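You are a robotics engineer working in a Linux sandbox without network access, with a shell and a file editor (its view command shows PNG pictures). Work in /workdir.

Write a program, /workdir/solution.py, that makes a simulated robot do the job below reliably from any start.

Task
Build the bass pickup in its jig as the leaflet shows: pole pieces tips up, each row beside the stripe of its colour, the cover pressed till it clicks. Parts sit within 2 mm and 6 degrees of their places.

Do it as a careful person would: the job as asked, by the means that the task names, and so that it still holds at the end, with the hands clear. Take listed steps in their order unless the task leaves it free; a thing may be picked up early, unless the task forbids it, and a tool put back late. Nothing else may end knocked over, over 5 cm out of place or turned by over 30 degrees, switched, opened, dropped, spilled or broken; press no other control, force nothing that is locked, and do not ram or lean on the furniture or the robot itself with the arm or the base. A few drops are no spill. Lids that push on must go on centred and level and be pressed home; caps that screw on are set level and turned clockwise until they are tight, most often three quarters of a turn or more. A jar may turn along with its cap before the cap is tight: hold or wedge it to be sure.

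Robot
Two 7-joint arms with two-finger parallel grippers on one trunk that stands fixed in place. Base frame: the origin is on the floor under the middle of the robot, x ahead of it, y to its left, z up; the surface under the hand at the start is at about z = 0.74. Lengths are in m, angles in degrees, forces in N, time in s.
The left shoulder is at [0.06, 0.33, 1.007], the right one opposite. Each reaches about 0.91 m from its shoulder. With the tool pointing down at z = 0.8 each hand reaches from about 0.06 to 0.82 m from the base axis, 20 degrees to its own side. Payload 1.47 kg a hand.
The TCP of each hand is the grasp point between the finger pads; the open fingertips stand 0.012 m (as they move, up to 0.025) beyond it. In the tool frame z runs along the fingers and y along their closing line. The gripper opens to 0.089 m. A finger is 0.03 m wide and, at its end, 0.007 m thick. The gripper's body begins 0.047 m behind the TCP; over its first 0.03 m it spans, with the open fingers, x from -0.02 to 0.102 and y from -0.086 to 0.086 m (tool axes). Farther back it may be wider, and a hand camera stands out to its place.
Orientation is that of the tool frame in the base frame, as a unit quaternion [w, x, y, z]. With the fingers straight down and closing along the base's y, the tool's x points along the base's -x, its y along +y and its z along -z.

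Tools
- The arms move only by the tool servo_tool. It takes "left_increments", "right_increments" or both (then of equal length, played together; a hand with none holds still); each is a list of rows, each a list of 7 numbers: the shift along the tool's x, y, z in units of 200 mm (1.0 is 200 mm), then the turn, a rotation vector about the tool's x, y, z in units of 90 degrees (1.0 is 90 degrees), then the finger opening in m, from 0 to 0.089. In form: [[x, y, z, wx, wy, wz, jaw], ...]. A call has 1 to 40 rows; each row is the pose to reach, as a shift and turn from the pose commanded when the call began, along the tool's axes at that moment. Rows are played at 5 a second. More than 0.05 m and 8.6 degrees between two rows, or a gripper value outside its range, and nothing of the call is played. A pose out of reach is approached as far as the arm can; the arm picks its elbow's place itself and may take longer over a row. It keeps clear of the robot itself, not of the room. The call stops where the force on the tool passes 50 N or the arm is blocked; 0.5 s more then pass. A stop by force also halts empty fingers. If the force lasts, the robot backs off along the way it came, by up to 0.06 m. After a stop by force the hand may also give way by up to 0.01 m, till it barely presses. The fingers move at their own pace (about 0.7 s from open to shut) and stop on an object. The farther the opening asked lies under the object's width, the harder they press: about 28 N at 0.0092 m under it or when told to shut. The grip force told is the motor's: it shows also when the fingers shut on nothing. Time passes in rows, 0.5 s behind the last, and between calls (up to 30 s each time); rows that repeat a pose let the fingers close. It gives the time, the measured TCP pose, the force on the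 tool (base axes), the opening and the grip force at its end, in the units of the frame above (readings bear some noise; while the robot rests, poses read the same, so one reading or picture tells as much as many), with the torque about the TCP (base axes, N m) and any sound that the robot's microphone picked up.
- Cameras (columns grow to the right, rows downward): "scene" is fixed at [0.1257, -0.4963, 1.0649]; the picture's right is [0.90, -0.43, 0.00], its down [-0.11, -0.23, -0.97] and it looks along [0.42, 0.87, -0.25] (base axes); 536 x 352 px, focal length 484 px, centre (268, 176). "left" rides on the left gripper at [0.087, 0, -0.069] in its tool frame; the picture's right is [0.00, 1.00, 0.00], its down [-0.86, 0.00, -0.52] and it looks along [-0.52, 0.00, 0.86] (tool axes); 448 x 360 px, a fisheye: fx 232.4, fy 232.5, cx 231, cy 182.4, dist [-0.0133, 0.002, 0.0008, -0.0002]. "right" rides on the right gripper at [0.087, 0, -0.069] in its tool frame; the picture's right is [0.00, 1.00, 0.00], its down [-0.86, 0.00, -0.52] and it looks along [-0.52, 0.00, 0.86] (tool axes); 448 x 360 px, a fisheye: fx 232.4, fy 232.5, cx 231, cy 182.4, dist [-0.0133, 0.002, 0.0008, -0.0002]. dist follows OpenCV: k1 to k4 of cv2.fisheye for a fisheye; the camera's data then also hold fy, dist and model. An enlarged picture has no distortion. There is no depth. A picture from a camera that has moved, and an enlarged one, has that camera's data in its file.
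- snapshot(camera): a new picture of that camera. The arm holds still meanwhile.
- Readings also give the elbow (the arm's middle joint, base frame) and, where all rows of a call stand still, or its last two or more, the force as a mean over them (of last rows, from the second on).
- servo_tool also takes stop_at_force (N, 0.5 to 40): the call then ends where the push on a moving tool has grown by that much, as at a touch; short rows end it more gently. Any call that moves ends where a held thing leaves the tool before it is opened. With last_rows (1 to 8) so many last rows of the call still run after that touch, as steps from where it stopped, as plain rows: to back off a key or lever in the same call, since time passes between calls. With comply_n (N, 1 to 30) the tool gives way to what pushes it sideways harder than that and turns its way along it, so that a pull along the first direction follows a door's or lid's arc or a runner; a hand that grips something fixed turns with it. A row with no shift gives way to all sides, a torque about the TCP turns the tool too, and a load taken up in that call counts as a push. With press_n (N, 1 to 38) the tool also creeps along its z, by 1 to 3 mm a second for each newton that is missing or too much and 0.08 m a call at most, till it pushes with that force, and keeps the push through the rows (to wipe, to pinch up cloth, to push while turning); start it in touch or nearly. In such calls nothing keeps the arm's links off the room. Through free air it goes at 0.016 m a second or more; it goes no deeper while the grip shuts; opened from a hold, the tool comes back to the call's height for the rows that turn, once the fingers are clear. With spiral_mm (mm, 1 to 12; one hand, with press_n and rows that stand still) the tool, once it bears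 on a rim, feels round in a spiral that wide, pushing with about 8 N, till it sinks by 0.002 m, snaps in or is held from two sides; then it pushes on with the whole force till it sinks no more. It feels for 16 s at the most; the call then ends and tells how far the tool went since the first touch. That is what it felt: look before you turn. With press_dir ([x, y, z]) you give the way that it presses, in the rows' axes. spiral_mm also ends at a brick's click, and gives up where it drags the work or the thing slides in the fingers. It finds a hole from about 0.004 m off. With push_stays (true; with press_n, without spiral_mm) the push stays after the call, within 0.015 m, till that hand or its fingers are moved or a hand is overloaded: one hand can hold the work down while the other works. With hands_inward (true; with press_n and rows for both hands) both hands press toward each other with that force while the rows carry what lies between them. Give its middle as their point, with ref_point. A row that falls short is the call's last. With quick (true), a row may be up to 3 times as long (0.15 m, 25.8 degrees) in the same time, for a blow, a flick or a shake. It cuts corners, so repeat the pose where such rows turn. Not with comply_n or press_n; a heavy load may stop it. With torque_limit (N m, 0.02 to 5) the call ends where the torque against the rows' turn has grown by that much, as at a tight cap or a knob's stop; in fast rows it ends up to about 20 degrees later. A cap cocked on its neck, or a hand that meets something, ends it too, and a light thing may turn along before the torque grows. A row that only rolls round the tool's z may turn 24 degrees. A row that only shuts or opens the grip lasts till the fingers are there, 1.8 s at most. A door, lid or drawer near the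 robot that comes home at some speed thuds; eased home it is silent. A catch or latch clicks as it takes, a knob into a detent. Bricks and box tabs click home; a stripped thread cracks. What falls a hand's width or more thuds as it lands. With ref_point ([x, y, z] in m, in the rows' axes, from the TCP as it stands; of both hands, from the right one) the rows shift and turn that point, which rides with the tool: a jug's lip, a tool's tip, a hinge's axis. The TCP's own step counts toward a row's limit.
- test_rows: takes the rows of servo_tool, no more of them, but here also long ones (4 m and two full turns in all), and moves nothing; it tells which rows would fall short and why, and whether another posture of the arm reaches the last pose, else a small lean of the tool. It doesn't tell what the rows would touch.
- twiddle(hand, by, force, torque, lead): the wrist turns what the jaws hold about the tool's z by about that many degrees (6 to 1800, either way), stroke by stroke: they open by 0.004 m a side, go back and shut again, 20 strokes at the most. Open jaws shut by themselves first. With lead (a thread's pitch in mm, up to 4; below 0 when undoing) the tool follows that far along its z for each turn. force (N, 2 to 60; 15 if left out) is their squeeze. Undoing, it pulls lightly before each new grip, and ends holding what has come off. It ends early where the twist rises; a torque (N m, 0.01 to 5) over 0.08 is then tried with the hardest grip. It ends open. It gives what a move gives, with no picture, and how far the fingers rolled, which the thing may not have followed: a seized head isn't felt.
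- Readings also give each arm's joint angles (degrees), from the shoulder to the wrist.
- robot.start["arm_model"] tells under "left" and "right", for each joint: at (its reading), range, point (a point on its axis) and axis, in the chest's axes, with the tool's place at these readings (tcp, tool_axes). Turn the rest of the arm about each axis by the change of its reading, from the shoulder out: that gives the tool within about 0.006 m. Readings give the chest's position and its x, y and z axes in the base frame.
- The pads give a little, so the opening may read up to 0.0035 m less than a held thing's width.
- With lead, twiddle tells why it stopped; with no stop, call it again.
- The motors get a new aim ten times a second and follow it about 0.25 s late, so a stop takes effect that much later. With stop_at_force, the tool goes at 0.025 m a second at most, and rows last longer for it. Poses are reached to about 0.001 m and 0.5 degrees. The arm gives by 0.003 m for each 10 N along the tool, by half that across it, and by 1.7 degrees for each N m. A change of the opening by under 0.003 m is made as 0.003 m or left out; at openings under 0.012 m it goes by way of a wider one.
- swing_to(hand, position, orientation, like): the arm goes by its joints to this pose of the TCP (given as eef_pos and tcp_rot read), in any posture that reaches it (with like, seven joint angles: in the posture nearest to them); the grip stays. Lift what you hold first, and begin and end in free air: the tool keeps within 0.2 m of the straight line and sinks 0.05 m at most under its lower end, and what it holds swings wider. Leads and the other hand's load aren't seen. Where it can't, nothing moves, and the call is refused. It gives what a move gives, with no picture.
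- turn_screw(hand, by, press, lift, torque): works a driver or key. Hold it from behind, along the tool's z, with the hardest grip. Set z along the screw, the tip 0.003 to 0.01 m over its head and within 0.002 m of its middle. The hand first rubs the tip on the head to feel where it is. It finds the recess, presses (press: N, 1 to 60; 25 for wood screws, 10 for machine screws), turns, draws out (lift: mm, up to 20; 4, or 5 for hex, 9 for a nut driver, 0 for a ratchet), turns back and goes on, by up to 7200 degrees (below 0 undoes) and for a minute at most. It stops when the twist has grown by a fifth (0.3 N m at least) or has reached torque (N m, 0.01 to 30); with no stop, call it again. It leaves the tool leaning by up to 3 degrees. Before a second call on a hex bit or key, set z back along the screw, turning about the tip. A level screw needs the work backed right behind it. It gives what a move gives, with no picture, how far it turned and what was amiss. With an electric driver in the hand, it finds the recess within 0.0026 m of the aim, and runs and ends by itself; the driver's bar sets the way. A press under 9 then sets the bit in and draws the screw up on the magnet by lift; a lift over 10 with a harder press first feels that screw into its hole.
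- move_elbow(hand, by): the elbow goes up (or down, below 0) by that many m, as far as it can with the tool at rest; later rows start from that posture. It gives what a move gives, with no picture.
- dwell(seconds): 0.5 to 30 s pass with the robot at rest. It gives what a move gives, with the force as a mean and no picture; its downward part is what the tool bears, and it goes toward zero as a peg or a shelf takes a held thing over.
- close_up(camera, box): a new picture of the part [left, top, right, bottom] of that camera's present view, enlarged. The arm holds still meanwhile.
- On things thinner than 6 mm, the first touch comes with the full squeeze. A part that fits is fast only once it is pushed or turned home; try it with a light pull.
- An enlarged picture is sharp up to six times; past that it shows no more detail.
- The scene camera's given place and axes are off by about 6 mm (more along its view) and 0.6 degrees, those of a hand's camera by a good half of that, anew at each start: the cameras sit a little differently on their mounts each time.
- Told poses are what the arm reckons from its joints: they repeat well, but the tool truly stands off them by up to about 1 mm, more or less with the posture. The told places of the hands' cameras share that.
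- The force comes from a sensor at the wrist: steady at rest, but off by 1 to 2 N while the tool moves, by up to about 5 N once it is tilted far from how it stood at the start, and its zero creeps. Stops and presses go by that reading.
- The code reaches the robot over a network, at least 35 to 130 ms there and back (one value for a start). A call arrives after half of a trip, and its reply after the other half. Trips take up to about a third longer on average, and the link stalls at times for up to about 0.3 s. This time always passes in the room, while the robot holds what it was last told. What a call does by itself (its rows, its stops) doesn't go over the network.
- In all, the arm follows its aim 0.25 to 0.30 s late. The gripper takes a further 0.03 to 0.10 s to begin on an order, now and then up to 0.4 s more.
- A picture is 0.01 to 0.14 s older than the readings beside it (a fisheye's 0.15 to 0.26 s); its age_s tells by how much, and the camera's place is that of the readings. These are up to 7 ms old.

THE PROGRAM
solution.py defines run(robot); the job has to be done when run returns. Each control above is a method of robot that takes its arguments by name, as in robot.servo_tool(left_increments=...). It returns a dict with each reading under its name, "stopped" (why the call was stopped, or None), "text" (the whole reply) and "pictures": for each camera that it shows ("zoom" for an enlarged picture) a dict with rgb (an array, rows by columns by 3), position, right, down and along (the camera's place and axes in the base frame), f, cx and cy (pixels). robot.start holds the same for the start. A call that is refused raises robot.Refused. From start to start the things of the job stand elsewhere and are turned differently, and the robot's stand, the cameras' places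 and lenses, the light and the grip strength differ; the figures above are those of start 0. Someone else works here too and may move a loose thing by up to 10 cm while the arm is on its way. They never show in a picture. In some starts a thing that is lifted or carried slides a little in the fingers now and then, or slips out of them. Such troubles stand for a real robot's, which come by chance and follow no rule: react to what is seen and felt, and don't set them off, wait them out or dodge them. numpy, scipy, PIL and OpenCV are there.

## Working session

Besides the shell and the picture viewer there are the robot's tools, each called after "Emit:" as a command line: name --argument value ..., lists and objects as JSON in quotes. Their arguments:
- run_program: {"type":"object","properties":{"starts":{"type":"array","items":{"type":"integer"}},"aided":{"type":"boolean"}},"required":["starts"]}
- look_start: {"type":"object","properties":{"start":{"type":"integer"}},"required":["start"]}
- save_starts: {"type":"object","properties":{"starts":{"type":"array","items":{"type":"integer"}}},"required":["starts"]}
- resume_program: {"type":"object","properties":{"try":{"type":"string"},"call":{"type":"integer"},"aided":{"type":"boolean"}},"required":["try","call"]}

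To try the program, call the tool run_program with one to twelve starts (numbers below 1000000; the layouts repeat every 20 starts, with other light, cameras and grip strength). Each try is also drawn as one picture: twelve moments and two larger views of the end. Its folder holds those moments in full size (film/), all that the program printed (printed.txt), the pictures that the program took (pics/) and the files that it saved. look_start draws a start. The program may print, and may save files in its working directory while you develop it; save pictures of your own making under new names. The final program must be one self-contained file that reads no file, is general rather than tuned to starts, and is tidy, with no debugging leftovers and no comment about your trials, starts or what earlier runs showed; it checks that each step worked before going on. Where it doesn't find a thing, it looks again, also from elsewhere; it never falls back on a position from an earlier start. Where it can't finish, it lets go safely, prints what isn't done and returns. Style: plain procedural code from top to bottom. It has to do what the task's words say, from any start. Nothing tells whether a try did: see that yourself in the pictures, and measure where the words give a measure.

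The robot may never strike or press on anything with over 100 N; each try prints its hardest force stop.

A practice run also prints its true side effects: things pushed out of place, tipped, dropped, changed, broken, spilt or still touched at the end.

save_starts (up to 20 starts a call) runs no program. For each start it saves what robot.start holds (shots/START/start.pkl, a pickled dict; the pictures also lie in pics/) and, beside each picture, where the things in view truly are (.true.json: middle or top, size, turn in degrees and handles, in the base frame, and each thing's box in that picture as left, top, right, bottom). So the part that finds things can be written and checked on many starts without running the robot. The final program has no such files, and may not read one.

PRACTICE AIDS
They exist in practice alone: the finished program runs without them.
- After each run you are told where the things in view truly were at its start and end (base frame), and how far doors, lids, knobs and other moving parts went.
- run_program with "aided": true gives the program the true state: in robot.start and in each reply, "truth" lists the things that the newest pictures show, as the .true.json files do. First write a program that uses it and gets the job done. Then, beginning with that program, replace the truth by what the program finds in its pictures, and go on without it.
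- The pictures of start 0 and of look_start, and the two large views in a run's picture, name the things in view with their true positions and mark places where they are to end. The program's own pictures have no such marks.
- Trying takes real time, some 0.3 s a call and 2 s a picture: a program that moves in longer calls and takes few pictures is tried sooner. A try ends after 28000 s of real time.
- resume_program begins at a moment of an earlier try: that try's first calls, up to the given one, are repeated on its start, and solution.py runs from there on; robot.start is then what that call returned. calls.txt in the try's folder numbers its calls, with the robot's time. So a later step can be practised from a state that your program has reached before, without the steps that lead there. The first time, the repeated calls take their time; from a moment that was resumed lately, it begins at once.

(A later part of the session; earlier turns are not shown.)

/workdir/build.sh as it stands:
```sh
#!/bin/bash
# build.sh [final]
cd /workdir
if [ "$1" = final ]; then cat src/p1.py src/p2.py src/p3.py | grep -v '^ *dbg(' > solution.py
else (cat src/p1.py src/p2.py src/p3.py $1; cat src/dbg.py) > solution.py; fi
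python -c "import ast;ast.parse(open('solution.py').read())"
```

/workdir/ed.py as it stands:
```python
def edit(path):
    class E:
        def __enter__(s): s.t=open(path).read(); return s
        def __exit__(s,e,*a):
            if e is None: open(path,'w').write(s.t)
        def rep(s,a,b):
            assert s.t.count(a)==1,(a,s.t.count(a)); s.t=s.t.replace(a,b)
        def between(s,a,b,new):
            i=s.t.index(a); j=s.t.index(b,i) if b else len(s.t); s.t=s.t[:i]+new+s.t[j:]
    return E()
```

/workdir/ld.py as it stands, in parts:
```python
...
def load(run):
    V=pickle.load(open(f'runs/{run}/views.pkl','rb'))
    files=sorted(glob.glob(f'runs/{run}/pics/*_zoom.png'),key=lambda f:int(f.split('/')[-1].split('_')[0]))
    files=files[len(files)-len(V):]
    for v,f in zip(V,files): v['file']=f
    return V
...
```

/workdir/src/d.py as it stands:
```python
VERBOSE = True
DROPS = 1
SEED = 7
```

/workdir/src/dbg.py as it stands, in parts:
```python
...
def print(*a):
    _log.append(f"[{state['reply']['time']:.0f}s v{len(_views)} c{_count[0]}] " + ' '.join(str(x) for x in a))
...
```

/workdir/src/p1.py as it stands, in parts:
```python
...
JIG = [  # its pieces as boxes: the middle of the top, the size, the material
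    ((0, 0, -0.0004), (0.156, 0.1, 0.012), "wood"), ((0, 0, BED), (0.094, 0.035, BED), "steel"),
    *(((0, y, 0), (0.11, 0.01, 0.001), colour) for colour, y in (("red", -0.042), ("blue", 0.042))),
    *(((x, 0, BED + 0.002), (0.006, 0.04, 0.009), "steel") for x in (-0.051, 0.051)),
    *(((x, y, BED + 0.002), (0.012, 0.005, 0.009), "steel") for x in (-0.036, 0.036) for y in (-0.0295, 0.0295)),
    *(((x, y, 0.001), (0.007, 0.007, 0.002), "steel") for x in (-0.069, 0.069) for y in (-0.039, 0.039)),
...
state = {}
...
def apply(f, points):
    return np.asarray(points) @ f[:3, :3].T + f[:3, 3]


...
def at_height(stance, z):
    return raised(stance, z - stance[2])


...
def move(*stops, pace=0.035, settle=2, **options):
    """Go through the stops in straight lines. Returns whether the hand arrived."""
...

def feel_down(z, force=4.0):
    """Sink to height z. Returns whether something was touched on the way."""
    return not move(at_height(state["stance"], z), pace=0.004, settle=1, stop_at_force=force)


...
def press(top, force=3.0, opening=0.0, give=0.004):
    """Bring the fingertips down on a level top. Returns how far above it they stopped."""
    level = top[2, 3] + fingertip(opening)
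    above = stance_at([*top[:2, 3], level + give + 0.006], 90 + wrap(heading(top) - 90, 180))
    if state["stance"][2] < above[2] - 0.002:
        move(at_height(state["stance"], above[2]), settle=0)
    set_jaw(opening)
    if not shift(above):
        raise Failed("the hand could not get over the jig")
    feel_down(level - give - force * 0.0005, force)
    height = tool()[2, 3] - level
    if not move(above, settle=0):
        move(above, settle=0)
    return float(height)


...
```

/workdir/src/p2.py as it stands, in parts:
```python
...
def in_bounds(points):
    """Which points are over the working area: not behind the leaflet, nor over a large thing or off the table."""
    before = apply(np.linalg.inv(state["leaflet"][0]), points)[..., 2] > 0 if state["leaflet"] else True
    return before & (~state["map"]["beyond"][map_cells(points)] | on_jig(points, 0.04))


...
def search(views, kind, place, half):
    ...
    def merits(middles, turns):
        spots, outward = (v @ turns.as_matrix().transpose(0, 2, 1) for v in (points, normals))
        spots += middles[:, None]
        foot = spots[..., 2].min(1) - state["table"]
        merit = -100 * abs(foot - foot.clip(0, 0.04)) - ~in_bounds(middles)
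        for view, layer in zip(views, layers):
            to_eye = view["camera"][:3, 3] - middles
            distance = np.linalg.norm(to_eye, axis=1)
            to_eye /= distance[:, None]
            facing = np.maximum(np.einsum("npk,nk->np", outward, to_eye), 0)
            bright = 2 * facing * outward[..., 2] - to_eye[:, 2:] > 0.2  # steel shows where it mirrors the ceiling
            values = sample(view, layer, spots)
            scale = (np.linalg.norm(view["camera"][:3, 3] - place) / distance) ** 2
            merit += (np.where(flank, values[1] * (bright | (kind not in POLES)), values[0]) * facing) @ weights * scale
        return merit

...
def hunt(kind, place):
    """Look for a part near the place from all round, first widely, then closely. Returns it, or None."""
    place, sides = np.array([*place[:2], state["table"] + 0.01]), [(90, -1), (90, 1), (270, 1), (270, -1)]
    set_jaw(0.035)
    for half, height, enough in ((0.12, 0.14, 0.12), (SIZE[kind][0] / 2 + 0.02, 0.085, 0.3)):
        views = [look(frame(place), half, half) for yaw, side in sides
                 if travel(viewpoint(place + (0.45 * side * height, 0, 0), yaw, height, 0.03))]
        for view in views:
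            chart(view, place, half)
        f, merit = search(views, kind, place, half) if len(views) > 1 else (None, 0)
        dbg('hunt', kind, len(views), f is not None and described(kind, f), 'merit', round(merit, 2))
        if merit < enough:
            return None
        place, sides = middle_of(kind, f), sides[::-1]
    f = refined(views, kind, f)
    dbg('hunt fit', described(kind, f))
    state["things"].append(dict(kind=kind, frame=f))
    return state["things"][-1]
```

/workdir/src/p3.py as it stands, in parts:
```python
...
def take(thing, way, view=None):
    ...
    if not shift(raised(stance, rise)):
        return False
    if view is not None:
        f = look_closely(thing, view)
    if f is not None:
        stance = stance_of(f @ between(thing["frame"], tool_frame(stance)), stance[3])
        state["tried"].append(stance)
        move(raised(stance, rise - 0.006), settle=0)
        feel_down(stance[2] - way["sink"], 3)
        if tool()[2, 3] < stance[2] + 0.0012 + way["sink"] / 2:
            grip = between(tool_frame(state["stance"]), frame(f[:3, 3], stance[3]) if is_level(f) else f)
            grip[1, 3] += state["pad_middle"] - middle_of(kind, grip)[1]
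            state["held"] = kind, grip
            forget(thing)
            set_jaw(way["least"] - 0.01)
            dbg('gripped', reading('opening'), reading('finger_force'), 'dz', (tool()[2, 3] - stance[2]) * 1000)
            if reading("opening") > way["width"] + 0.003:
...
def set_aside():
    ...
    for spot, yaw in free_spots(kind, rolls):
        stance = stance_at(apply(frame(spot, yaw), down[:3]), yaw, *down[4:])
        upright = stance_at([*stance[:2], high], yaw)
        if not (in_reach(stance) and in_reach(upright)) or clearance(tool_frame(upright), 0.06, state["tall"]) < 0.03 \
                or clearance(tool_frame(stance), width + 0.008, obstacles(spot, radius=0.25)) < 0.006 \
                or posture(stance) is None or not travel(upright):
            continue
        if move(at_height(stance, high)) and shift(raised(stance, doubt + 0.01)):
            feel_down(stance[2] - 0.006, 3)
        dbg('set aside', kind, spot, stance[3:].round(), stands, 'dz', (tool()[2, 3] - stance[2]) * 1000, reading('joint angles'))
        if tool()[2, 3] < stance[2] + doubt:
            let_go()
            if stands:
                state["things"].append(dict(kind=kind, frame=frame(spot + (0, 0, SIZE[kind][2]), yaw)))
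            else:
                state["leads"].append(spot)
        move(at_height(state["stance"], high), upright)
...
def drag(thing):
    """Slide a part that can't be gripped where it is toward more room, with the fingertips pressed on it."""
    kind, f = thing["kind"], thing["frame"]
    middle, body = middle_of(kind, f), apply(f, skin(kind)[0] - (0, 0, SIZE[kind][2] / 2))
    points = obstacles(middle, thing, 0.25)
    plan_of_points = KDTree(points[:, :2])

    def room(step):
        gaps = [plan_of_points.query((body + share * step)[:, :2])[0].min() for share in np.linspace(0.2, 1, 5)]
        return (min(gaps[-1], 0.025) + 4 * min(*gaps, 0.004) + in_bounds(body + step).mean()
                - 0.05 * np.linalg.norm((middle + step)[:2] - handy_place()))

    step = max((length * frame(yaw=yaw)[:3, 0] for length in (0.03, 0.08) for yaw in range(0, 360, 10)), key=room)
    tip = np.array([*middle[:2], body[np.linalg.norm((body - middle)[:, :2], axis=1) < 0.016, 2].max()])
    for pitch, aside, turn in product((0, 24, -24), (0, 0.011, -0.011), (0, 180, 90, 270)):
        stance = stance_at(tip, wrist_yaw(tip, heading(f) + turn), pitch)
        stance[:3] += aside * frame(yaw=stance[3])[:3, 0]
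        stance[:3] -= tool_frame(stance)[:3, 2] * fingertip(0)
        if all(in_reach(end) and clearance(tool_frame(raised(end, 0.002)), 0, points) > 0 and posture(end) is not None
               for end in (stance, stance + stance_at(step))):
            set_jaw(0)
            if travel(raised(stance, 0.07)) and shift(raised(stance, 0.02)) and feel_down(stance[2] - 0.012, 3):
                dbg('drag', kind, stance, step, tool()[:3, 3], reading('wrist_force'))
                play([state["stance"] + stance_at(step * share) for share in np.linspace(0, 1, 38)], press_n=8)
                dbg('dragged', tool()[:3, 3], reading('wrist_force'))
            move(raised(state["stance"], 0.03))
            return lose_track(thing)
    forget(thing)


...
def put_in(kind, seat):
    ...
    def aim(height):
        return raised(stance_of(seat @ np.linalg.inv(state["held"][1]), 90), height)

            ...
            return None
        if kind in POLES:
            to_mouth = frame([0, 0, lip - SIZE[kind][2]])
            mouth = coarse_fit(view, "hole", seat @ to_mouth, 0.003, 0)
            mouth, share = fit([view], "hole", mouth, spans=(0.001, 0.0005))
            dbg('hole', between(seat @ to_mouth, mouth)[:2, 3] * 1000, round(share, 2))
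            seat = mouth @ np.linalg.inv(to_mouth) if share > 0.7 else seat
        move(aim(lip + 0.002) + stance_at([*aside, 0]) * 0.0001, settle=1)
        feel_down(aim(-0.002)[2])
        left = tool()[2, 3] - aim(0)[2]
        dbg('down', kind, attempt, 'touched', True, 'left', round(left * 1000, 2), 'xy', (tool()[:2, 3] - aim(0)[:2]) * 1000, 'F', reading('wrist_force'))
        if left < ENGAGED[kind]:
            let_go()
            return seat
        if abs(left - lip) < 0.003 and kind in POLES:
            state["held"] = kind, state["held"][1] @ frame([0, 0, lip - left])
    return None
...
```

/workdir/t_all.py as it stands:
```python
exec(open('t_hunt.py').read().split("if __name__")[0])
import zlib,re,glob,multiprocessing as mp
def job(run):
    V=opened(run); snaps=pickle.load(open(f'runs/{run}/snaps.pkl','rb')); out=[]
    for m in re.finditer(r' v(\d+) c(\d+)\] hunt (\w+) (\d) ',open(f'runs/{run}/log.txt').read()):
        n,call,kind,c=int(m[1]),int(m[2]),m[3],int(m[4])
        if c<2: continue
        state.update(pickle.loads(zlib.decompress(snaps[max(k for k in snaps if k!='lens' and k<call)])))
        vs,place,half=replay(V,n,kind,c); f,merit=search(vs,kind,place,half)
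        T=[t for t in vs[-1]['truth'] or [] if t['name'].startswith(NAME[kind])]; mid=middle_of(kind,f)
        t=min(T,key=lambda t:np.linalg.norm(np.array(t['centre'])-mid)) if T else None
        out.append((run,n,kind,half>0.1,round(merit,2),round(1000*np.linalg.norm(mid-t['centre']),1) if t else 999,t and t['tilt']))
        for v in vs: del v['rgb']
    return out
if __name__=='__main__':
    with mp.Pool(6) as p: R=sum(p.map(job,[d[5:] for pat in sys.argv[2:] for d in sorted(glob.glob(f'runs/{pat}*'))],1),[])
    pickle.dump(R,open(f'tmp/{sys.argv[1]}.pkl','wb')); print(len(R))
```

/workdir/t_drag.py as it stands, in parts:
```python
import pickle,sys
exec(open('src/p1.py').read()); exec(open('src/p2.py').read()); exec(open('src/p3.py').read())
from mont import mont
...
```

```bash
cd /workdir && python - <<'E'
from ed import edit
with edit('src/p2.py') as e:
    e.rep('''        foot = spots[..., 2].min(1) - state["table"]
        merit = -100 * abs(foot - foot.clip(0, 0.04)) - ~in_bounds(middles)
''','''        foot, local = spots[..., 2].min(1) - state["table"], apply(np.linalg.inv(state["jig"]), spots)
        in_board = np.minimum((np.array(JIG[0][1][:2]) / 2 - abs(local[..., :2])).min(-1), -local[..., 2]).max(1)
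        merit = -100 * (abs(foot - foot.clip(0, 0.04)) + (in_board - 0.001).clip(0)) - ~in_bounds(middles)
''')
E
export OMP_NUM_THREADS=1 OPENBLAS_NUM_THREADS=1; sed -i 's/Pool(6)/Pool(2)/' t_all.py; time python t_all.py new 045
cat > t_cmp.py <<'E'
import pickle,sys,numpy as np
A,B=(pickle.load(open(f'tmp/{n}.pkl','rb')) for n in sys.argv[1:3])
for a,b in zip(A,B):
    if abs(a[4]-b[4])>0.05 or abs(a[5]-b[5])>2 and max(a[4],b[4])>0.1 or b[4]<0.4 and b[5]<6: print(a[0][9:],*a[1:4],'|',*a[4:],'|',*b[4:])
for R in (A,B):
    for wide in (True,False):
        print(wide,'false max',sorted([r[4] for r in R if r[3]==wide and r[5]>15])[-5:],'true min',sorted([r[4] for r in R if r[3]==wide and r[5]<=15])[:6])
E
python t_cmp.py old new
```

```text
166
11 103 red True | 0.16 36.2 0 | 0.14 4.1 0
11 107 red False | 0.2 42.8 0 | 0.07 27.4 0
11 123 red True | 0.18 34.5 0 | 0.14 4.2 0
11 127 red False | 0.2 36.5 0 | 0.07 27.4 0
11 131 red True | 0.14 43.4 0 | 0.07 30.9 0
11 135 red False | 0.19 45.3 0 | 0.07 27.8 0
14 160 cover True | 0.87 1.3 9 | 0.91 13.4 9
17 181 cover False | 0.72 1.6 14 | 0.67 8.7 14
2 132 blue True | 0.37 0.7 90 | 0.37 0.7 90
5 25 coil True | 0.74 8.0 180 | 0.75 3.0 180
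5 190 blue True | 0.11 35.6 0 | 0.14 1.7 180
5 194 blue False | 0.32 1.0 180 | 0.32 1.0 180
8 26 plate False | 0.81 6.4 19 | 0.81 3.5 19
8 150 blue True | 0.13 58.3 0 | 0.09 1.5 0
8 154 blue False | 0.18 62.0 0 | 0.07 50.7 0
8 170 blue True | 0.13 46.4 0 | 0.09 3.3 0
8 174 blue False | 0.18 42.8 0 | 0.07 37.4 0
8 178 blue True | 0.17 1.7 180 | 0.17 1.7 180
8 182 blue False | 0.29 1.3 180 | 0.29 1.3 180
True false max [0.14, 0.16, 0.18, 0.21, 0.39] true min [0.17, 0.21, 0.37, 0.44, 0.46, 0.48]
False false max [0.18, 0.18, 0.19, 0.2, 0.2] true min [0.29, 0.32, 0.53, 0.53, 0.68, 0.7]
True false max [0.01, 0.01, 0.07, 0.21, 0.39] true min [0.09, 0.09, 0.14, 0.14, 0.14, 0.17]
False false max [0.07, 0.07, 0.07, 0.07, 0.07] true min [0.29, 0.32, 0.5, 0.53, 0.67, 0.68]
real	3m6.088s
user	5m36.066s
sys	0m7.257s
```

```bash
cd /workdir && python - <<'E'
from ed import edit
with edit('src/p2.py') as e:
    e.rep('''        merit = -100 * (abs(foot - foot.clip(0, 0.04)) + (in_board - 0.001).clip(0)) - ~in_bounds(middles)
''','''        in_board = (in_board - 0.001).clip(0) * (kind != "cover")  # the cover is hollow
        merit = -100 * (abs(foot - foot.clip(0, 0.04)) + in_board) - ~in_bounds(middles)
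''')
    e.rep('0.085, 0.3))','0.085, 0.26))')
with edit('src/p1.py') as e:
    e.rep('''def feel_down(z, force=4.0):
    """Sink to height z. Returns whether something was touched on the way."""
    return not move(at_height(state["stance"], z), pace=0.004, settle=1, stop_at_force=force)
''','''def feel_down(z, force=3.0, pace=0.002):
    """Sink to height z. Returns whether something was touched on the way."""
    return not move(at_height(state["stance"], z), pace=pace, settle=1, stop_at_force=force)
''')
    e.rep('feel_down(level - give - force * 0.0005, force)','feel_down(level - give - force * 0.0005, force, 0.004)')
with edit('src/p3.py') as e:
    e.rep('feel_down(stance[2] - way["sink"], 3)','feel_down(stance[2] - way["sink"])')
    e.rep('feel_down(stance[2] - 0.006, 3)','feel_down(stance[2] - 0.006)')
    e.rep('feel_down(stance[2] - 0.012, 3)','feel_down(stance[2] - 0.012)')
    e.rep('feel_down(aim(-0.002)[2])','feel_down(aim(-0.002)[2], 4, 0.004)')
E
sed -i 's/SEED = 7/SEED = 8/' src/d.py && ./build.sh src/d.py
```

```text
(no output)
```

Emit:
run_program --starts '[0,3,7,10,15,19]' --aided true

```text
start 0: the program ran to its end; ended at 1603 s after 1136 calls; force stops 0; side effects: none; picture: runs/046_start0/film.png
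truly, at the start (base frame, m): brass base plate middle [0.514, 0.484, 0.757], turned -110.0 degrees; pickup coil middle [0.689, 0.319, 0.747], turned -158.0 degrees; pickup coil middle [0.441, 0.296, 0.747], turned 8.0 degrees; red-tipped pole piece middle [0.436, 0.248, 0.749], turned -13.0 degrees; blue-tipped pole piece middle [0.419, 0.119, 0.749], turned 104.0 degrees; blue-tipped pole piece middle [0.556, 0.087, 0.749], turned 44.0 degrees; red-tipped pole piece middle [0.608, -0.04, 0.749], turned 18.0 degrees; blue-tipped pole piece middle [0.491, 0.195, 0.749], turned 21.0 degrees; red-tipped pole piece middle [0.655, 0.172, 0.749], turned 6.0 degrees; red-tipped pole piece middle [0.431, 0.084, 0.749], turned -140.0 degrees; blue-tipped pole piece middle [0.469, 0.004, 0.749], turned -143.0 degrees; eight-hole pickup cover middle [0.667, 0.084, 0.748], turned 157.0 degrees; magnet block middle [0.498, 0.1, 0.745], turned -90.0 degrees; white power plug middle [0.577, -0.086, 0.745], turned 90.0 degrees; white power lead middle [0.466, -0.11, 0.742]; white power plug middle [0.577, -0.134, 0.745], turned 90.0 degrees
truly, at the end (base frame, m): brass base plate middle [0.578, 0.271, 0.765], turned -90.0 degrees; pickup coil middle [0.59, 0.27, 0.77], turned -90.0 degrees; pickup coil middle [0.567, 0.271, 0.77], turned -90.0 degrees; red-tipped pole piece middle [0.567, 0.299, 0.772], turned -148.0 degrees; blue-tipped pole piece middle [0.59, 0.28, 0.772], turned -57.0 degrees; blue-tipped pole piece middle [0.591, 0.242, 0.772], turned -134.0 degrees; red-tipped pole piece middle [0.568, 0.28, 0.772], turned 11.0 degrees; blue-tipped pole piece middle [0.59, 0.261, 0.772], turned 9.0 degrees; red-tipped pole piece middle [0.567, 0.242, 0.772], turned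 10.0 degrees; red-tipped pole piece middle [0.568, 0.261, 0.772], turned -57.0 degrees; blue-tipped pole piece middle [0.59, 0.299, 0.772], turned -114.0 degrees; eight-hole pickup cover middle [0.578, 0.271, 0.771], turned 90.0 degrees; magnet block middle [0.498, 0.1, 0.745], turned -90.0 degrees; small cork block middle [0.514, 0.484, 0.746], turned -110.0 degrees; yellow patch lead middle [0.456, -0.22, 0.743]; white power plug middle [0.577, -0.305, 0.745], turned 90.0 degrees

start 3: the program ran to its end; ended at 1528 s after 1052 calls; force stops 0; side effects: none; picture: runs/046_start3/film.png
truly, at the start (base frame, m): brass base plate middle [0.619, 0.348, 0.757], turned -119.0 degrees; pickup coil middle [0.415, 0.409, 0.747], turned -119.0 degrees; pickup coil middle [0.452, 0.158, 0.747], turned 20.0 degrees; red-tipped pole piece middle [0.446, 0.104, 0.749], turned -7.0 degrees; blue-tipped pole piece middle [0.48, 0.015, 0.754], turned -90.0 degrees; blue-tipped pole piece middle [0.579, -0.097, 0.749], turned 152.0 degrees; red-tipped pole piece middle [0.417, 0.021, 0.749], turned 1.0 degrees; blue-tipped pole piece middle [0.516, 0.045, 0.754], turned -90.0 degrees; red-tipped pole piece middle [0.406, 0.057, 0.749], turned -48.0 degrees; red-tipped pole piece middle [0.567, -0.045, 0.749], turned -27.0 degrees; blue-tipped pole piece middle [0.43, -0.131, 0.749], turned -167.0 degrees; eight-hole pickup cover middle [0.648, -0.007, 0.748], turned -60.0 degrees; magnet block middle [0.498, 0.0, 0.745], turned -90.0 degrees; white power lead middle [0.466, -0.21, 0.742]; white power plug middle [0.577, -0.186, 0.745], turned 90.0 degrees; white power plug middle [0.577, -0.234, 0.745], turned 90.0 degrees
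truly, at the end (base frame, m): brass base plate middle [0.579, 0.171, 0.765], turned -90.0 degrees; pickup coil middle [0.567, 0.171, 0.77], turned -90.0 degrees; pickup coil middle [0.591, 0.171, 0.77], turned 90.0 degrees; red-tipped pole piece middle [0.568, 0.199, 0.772], turned 52.0 degrees; blue-tipped pole piece middle [0.591, 0.199, 0.772], turned -57.0 degrees; blue-tipped pole piece middle [0.591, 0.18, 0.772], turned -58.0 degrees; red-tipped pole piece middle [0.568, 0.161, 0.772], turned -77.0 degrees; blue-tipped pole piece middle [0.591, 0.142, 0.772], turned -37.0 degrees; red-tipped pole piece middle [0.567, 0.142, 0.772], turned -11.0 degrees; red-tipped pole piece middle [0.568, 0.18, 0.772], turned -56.0 degrees; blue-tipped pole piece middle [0.59, 0.161, 0.772], turned 56.0 degrees; eight-hole pickup cover middle [0.579, 0.171, 0.771], turned -90.0 degrees; small cork block middle [0.619, 0.348, 0.746], turned -119.0 degrees; yellow patch lead middle [0.456, -0.32, 0.743]; magnet block middle [0.498, 0.0, 0.745], turned -90.0 degrees; white power lead middle [0.466, -0.21, 0.742]

start 7: the program ran to its end; ended at 1188 s after 867 calls; force stops 0; side effects: none; picture: runs/046_start7/film.png
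truly, at the start (base frame, m): brass base plate middle [0.504, 0.373, 0.757], turned -69.0 degrees; pickup coil middle [0.385, 0.179, 0.747], turned -39.0 degrees; pickup coil middle [0.641, 0.067, 0.747], turned -98.0 degrees; red-tipped pole piece middle [0.408, 0.088, 0.749], turned -54.0 degrees; blue-tipped pole piece middle [0.363, 0.009, 0.749], turned -133.0 degrees; blue-tipped pole piece middle [0.383, -0.036, 0.749], turned 37.0 degrees; red-tipped pole piece middle [0.435, -0.125, 0.749], turned 110.0 degrees; blue-tipped pole piece middle [0.613, 0.176, 0.749], turned -101.0 degrees; red-tipped pole piece middle [0.517, 0.015, 0.749], turned -130.0 degrees; red-tipped pole piece middle [0.599, -0.098, 0.749], turned -138.0 degrees; blue-tipped pole piece middle [0.634, -0.111, 0.749], turned -132.0 degrees; eight-hole pickup cover middle [0.569, 0.012, 0.748], turned -86.0 degrees; white power lead middle [0.416, -0.21, 0.742]; white power plug middle [0.527, -0.186, 0.745], turned 90.0 degrees; white power plug middle [0.527, -0.234, 0.745], turned 90.0 degrees; magnet block middle [0.448, 0.0, 0.745], turned -90.0 degrees
truly, at the end (base frame, m): brass base plate middle [0.528, 0.169, 0.765], turned -90.0 degrees; pickup coil middle [0.54, 0.17, 0.77], turned -90.0 degrees; pickup coil middle [0.516, 0.17, 0.77], turned -90.0 degrees; red-tipped pole piece middle [0.517, 0.16, 0.772], turned -59.0 degrees; blue-tipped pole piece middle [0.539, 0.16, 0.772], turned -35.0 degrees; blue-tipped pole piece middle [0.539, 0.179, 0.772], turned 101.0 degrees; red-tipped pole piece middle [0.516, 0.179, 0.772], turned 133.0 degrees; blue-tipped pole piece middle [0.54, 0.198, 0.772], turned 77.0 degrees; red-tipped pole piece middle [0.516, 0.141,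 0.772], turned -56.0 degrees; red-tipped pole piece middle [0.516, 0.198, 0.772], turned -102.0 degrees; blue-tipped pole piece middle [0.539, 0.141, 0.772], turned -123.0 degrees; eight-hole pickup cover middle [0.528, 0.169, 0.771], turned -90.0 degrees; small cork block middle [0.504, 0.373, 0.746], turned -69.0 degrees; yellow patch lead middle [0.406, -0.32, 0.743]; yellow patch plug middle [0.517, -0.344, 0.747], turned 90.0 degrees; yellow patch plug middle [0.517, -0.296, 0.747], turned 90.0 degrees

start 10: the program ran to its end; ended at 1217 s after 883 calls; force stops 0; side effects: none; picture: runs/046_start10/film.png
truly, at the start (base frame, m): brass base plate middle [0.617, 0.336, 0.757], turned -108.0 degrees; pickup coil middle [0.482, 0.391, 0.747], turned -137.0 degrees; pickup coil middle [0.37, 0.41, 0.747], turned 39.0 degrees; red-tipped pole piece middle [0.448, 0.129, 0.749], turned -29.0 degrees; blue-tipped pole piece middle [0.43, 0.015, 0.754], turned -90.0 degrees; blue-tipped pole piece middle [0.366, 0.099, 0.749], turned 73.0 degrees; red-tipped pole piece middle [0.561, 0.034, 0.749], turned -166.0 degrees; blue-tipped pole piece middle [0.43, 0.045, 0.754], turned -125.0 degrees; red-tipped pole piece middle [0.426, 0.198, 0.749], turned 113.0 degrees; red-tipped pole piece middle [0.533, -0.041, 0.749], turned -95.0 degrees; blue-tipped pole piece middle [0.504, -0.065, 0.749], turned 85.0 degrees; eight-hole pickup cover middle [0.608, -0.05, 0.748], turned 9.0 degrees; white power plug middle [0.527, -0.186, 0.745], turned 90.0 degrees; white power plug middle [0.527, -0.234, 0.745], turned 90.0 degrees; white power lead middle [0.416, -0.21, 0.742]; magnet block middle [0.448, 0.0, 0.745], turned -90.0 degrees
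truly, at the end (base frame, m): brass base plate middle [0.529, 0.17, 0.765], turned -90.0 degrees; pickup coil middle [0.517, 0.17, 0.77], turned 90.0 degrees; pickup coil middle [0.54, 0.17, 0.77], turned 90.0 degrees; red-tipped pole piece middle [0.517, 0.199, 0.772], turned -145.0 degrees; blue-tipped pole piece middle [0.54, 0.16, 0.772], turned -56.0 degrees; blue-tipped pole piece middle [0.54, 0.199, 0.772], turned 102.0 degrees; red-tipped pole piece middle [0.517, 0.161, 0.772], turned 104.0 degrees; blue-tipped pole piece middle [0.54, 0.18, 0.772], turned -100.0 degrees; red-tipped pole piece middle [0.517, 0.18, 0.772], turned 78.0 degrees; red-tipped pole piece middle [0.517, 0.142, 0.772], turned -34.0 degrees; blue-tipped pole piece middle [0.541, 0.142, 0.772], turned -43.0 degrees; eight-hole pickup cover middle [0.529, 0.17, 0.771], turned 90.0 degrees; small cork block middle [0.617, 0.336, 0.746], turned -108.0 degrees; yellow patch lead middle [0.407, -0.32, 0.743]; yellow patch plug middle [0.517, -0.344, 0.747], turned 90.0 degrees; yellow patch plug middle [0.517, -0.296, 0.747], turned 90.0 degrees

start 15: the program ran to its end; ended at 1585 s after 1078 calls; force stops 0; side effects: none; picture: runs/046_start15/film.png
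truly, at the start (base frame, m): brass base plate middle [0.585, 0.376, 0.757], turned -88.0 degrees; pickup coil middle [0.587, 0.251, 0.747], turned -105.0 degrees; pickup coil middle [0.43, 0.365, 0.747], turned -129.0 degrees; red-tipped pole piece middle [0.38, 0.095, 0.754], turned -90.0 degrees; blue-tipped pole piece middle [0.333, 0.138, 0.749], turned 119.0 degrees; blue-tipped pole piece middle [0.527, -0.063, 0.749], turned 48.0 degrees; red-tipped pole piece middle [0.311, 0.029, 0.749], turned 15.0 degrees; blue-tipped pole piece middle [0.359, 0.218, 0.749], turned 144.0 degrees; red-tipped pole piece middle [0.299, 0.145, 0.749], turned 158.0 degrees; blue-tipped pole piece middle [0.479, 0.036, 0.749], turned 101.0 degrees; eight-hole pickup cover middle [0.551, 0.032, 0.748], turned -122.0 degrees; magnet block middle [0.398, 0.05, 0.745], turned -90.0 degrees; white power plug middle [0.477, -0.136, 0.745], turned 90.0 degrees; white power plug middle [0.477, -0.184, 0.745], turned 90.0 degrees; white power lead middle [0.366, -0.16, 0.742]; pickup leaflet middle [0.733, 0.115, 0.873], turned -90.0 degrees
truly, at the end (base frame, m): brass base plate middle [0.479, 0.22, 0.765], turned -90.0 degrees; pickup coil middle [0.467, 0.22, 0.77], turned -90.0 degrees; pickup coil middle [0.491, 0.22, 0.77], turned -90.0 degrees; red-tipped pole piece middle [0.467, 0.229, 0.772], turned -90.0 degrees; blue-tipped pole piece middle [0.491, 0.191, 0.772], turned 54.0 degrees; blue-tipped pole piece middle [0.491, 0.21, 0.772], turned -154.0 degrees; red-tipped pole piece middle [0.467, 0.21, 0.772], turned -95.0 degrees; blue-tipped pole piece middle [0.491, 0.248, 0.772], turned 161.0 degrees; red-tipped pole piece middle [0.467, 0.248, 0.772], turned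 -19.0 degrees; red-tipped pole piece middle [0.467, 0.191, 0.772], turned -62.0 degrees; blue-tipped pole piece middle [0.491, 0.229, 0.772], turned 112.0 degrees; eight-hole pickup cover middle [0.479, 0.22, 0.771], turned 90.0 degrees; small cork block middle [0.585, 0.376, 0.746], turned -88.0 degrees; magnet block middle [0.398, 0.05, 0.745], turned -90.0 degrees; yellow patch lead middle [0.356, -0.27, 0.743]; yellow patch plug middle [0.467, -0.294, 0.747], turned 90.0 degrees

start 19: the program ran to its end; ended at 1341 s after 949 calls; force stops 0; side effects: none; picture: runs/046_start19/film.png
truly, at the start (base frame, m): brass base plate middle [0.482, 0.336, 0.757], turned -105.0 degrees; pickup coil middle [0.551, 0.221, 0.747], turned 108.0 degrees; pickup coil middle [0.374, 0.4, 0.747], turned 75.0 degrees; red-tipped pole piece middle [0.348, 0.181, 0.749], turned -99.0 degrees; blue-tipped pole piece middle [0.447, 0.013, 0.749], turned -98.0 degrees; blue-tipped pole piece middle [0.515, -0.02, 0.749], turned -174.0 degrees; red-tipped pole piece middle [0.476, -0.084, 0.749], turned -112.0 degrees; blue-tipped pole piece middle [0.313, 0.168, 0.749], turned -14.0 degrees; red-tipped pole piece middle [0.285, 0.107, 0.749], turned 86.0 degrees; red-tipped pole piece middle [0.493, 0.074, 0.749], turned 116.0 degrees; blue-tipped pole piece middle [0.339, 0.092, 0.749], turned -176.0 degrees; eight-hole pickup cover middle [0.549, 0.099, 0.748], turned -95.0 degrees; white power plug middle [0.427, -0.186, 0.745], turned 90.0 degrees; white power plug middle [0.427, -0.234, 0.745], turned 90.0 degrees; magnet block middle [0.348, 0.0, 0.745], turned -90.0 degrees; yellow patch plug middle [0.417, -0.296, 0.747], turned 90.0 degrees
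truly, at the end (base frame, m): brass base plate middle [0.429, 0.17, 0.765], turned 90.0 degrees; pickup coil middle [0.417, 0.17, 0.77], turned 90.0 degrees; pickup coil middle [0.44, 0.17, 0.77], turned 90.0 degrees; red-tipped pole piece middle [0.418, 0.16, 0.772], turned 35.0 degrees; blue-tipped pole piece middle [0.44, 0.198, 0.772], turned -67.0 degrees; blue-tipped pole piece middle [0.44, 0.179, 0.772], turned -146.0 degrees; red-tipped pole piece middle [0.417, 0.198, 0.772], turned -79.0 degrees; blue-tipped pole piece middle [0.44, 0.141, 0.772], turned 79.0 degrees; red-tipped pole piece middle [0.417, 0.141, 0.772], turned -101.0 degrees; red-tipped pole piece middle [0.418, 0.179, 0.772], turned 169.0 degrees; blue-tipped pole piece middle [0.44, 0.16, 0.772], turned -131.0 degrees; eight-hole pickup cover middle [0.429, 0.17, 0.771], turned 90.0 degrees; small cork block middle [0.482, 0.336, 0.746], turned -105.0 degrees; yellow patch plug middle [0.417, -0.344, 0.747], turned 90.0 degrees; yellow patch plug middle [0.417, -0.296, 0.747], turned 90.0 degrees; yellow patch lead middle [0.307, -0.32, 0.743]
```

```bash
cd /workdir && cp -r src src_bak8 && ./build.sh final && wc -l solution.py && awk 'length>120{print FILENAME": "FNR}' solution.py; grep -n "dbg\|VERBOSE\|off_plan\|described\|open(" solution.py; python -m pyflakes solution.py 2>&1 | head; python - <<'E'
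import ast,re,collections
s=open('solution.py').read(); t=ast.parse(s)
names=collections.Counter(n.id for n in ast.walk(t) if isinstance(n,ast.Name) and isinstance(n.ctx,ast.Load))
for n in t.body:
    if isinstance(n,(ast.FunctionDef,ast.ClassDef)) and not names[n.name]: print('unused',n.name)
    if isinstance(n,ast.Assign):
        for x in ast.walk(n.targets[0]):
            if isinstance(x,ast.Name) and not names[x.id]: print('unused',x.id)
for fn in ast.walk(t):
    if isinstance(fn,ast.FunctionDef):
        st={n.id for n in ast.walk(fn) if isinstance(n,ast.Name) and isinstance(n.ctx,ast.Store)}|{a.arg for a in fn.args.args}
        ld={n.id for n in ast.walk(fn) if isinstance(n,ast.Name) and isinstance(n.ctx,ast.Load)}
        if st-ld-{'_'}: print(fn.name,st-ld-{'_'})
E
grep -n '#' solution.py | cut -c1-170; sed -n 20,34p runs/046_start0/calls.txt | cut -c1-220; ls runs/046_start0
```

```text
1556 solution.py
python3.13: No module named pyflakes
unused run
16:# Sizes of the parts: length, width, height.
26:HOLES, PINS = (-0.0285, -0.0095, 0.0095, 0.0285), (-0.019, 0.019)  # along a coil
27:ROW = {"red": -0.0118, "blue": 0.0118}  # across the jig
28:CAP, BEVEL = 0.005, 0.0007  # the coloured end of a pole, and the bevel of its edges
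29:PIN = 0.008  # the height of the base plate's pins
30:FLANGE = 0.0013  # the dark top of a coil
31:BOARD = 0.0124  # the jig's stripes above the table
32:BED = 0.007  # the jig's bed above its stripes
33:CORK = (0.07, 0.03, 0.012)  # the block that the base plate waits on
34:SOCKET = 0.0055  # the floor of the magnet block's holes above the table
35:# How far the fingertips reach under a part's top, the best first.
37:# Heights of a part over its seat: where it comes to rest if it misses, under which it is in, and under which it sits.
41:JIG = [  # its pieces as boxes: the middle of the top, the size, the material
48:LEAFLET = (0.27, 22.0)  # its height, and how far it leans back
49:PEDALS = 0.08  # the height of the pedals that stand beside the work
51:SIDE = {"left": 1, "right": -1}  # the left hand does the work: the jig is on its side, and beyond it is a wall
52:REST = {"left": (0.36, -0.05, 0.22), "right": (0.3, -0.03, 0.32)}  # from the table under the shoulder
56:FLANK = {"plate": "plate", "coil": "winding", "cover": "cover", **dict.fromkeys(POLES, "steel")}  # the sides' material
57:ALIKE = {"cover": "steel", "winding": "coil"}  # materials that can't be told apart
71:# ---------------------------------------------------------------- geometry
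165:# ------------------------------------------------------------------ motion
256:    state["wall"] = state["shoulder"][1] + 0.16  # till it is seen, it is taken to be close by
451:# ---------------------------------------------------------------- pictures
576:# ------------------------------------------------------------ edge fitting
635:    if is_held:  # beyond the fingers the edges are seen too flatly
720:# ------------------------------------------------------ the jig and the cameras
785:# ------------------------------------------------------ what is on the table
943:# --------------------------------------------------------- keeping clear
995:# ------------------------------------------------- a part that lies anyhow
1054:        in_board = (in_board - 0.001).clip(0) * (kind != "cover")  # the cover is hollow
1061:            bright = 2 * facing * outward[..., 2] - to_eye[:, 2:] > 0.2  # steel shows where it mirrors the ceiling
1124:# ------------------------------------------------------------- taking a part
1163:            if not pole and up == 2 and slopes[across] > 0.15:  # the hand may also lean as the part does
1313:    doubt = 0.005  # how much sooner than reckoned the part may touch the table
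1421:# ------------------------------------------------------------ putting it in
1550:    except Exception as reason:  # whatever went wrong, the hand is cleared below
20 29.9 s swing_to
21 31.3 s dwell
22 31.3 s close_up
23 33.1 s servo_tool
24 34.0 s swing_to
25 35.9 s servo_tool
26 36.8 s servo_tool
27 37.7 s swing_to
28 39.4 s swing_to
29 40.8 s dwell
30 40.9 s close_up
31 40.9 s close_up
32 42.2 s swing_to
33 43.6 s dwell
34 43.6 s close_up
calls.txt
film
film.png
log.txt
pics
printed.txt
snaps.pkl
solution.py
state.pkl
views.pkl
```

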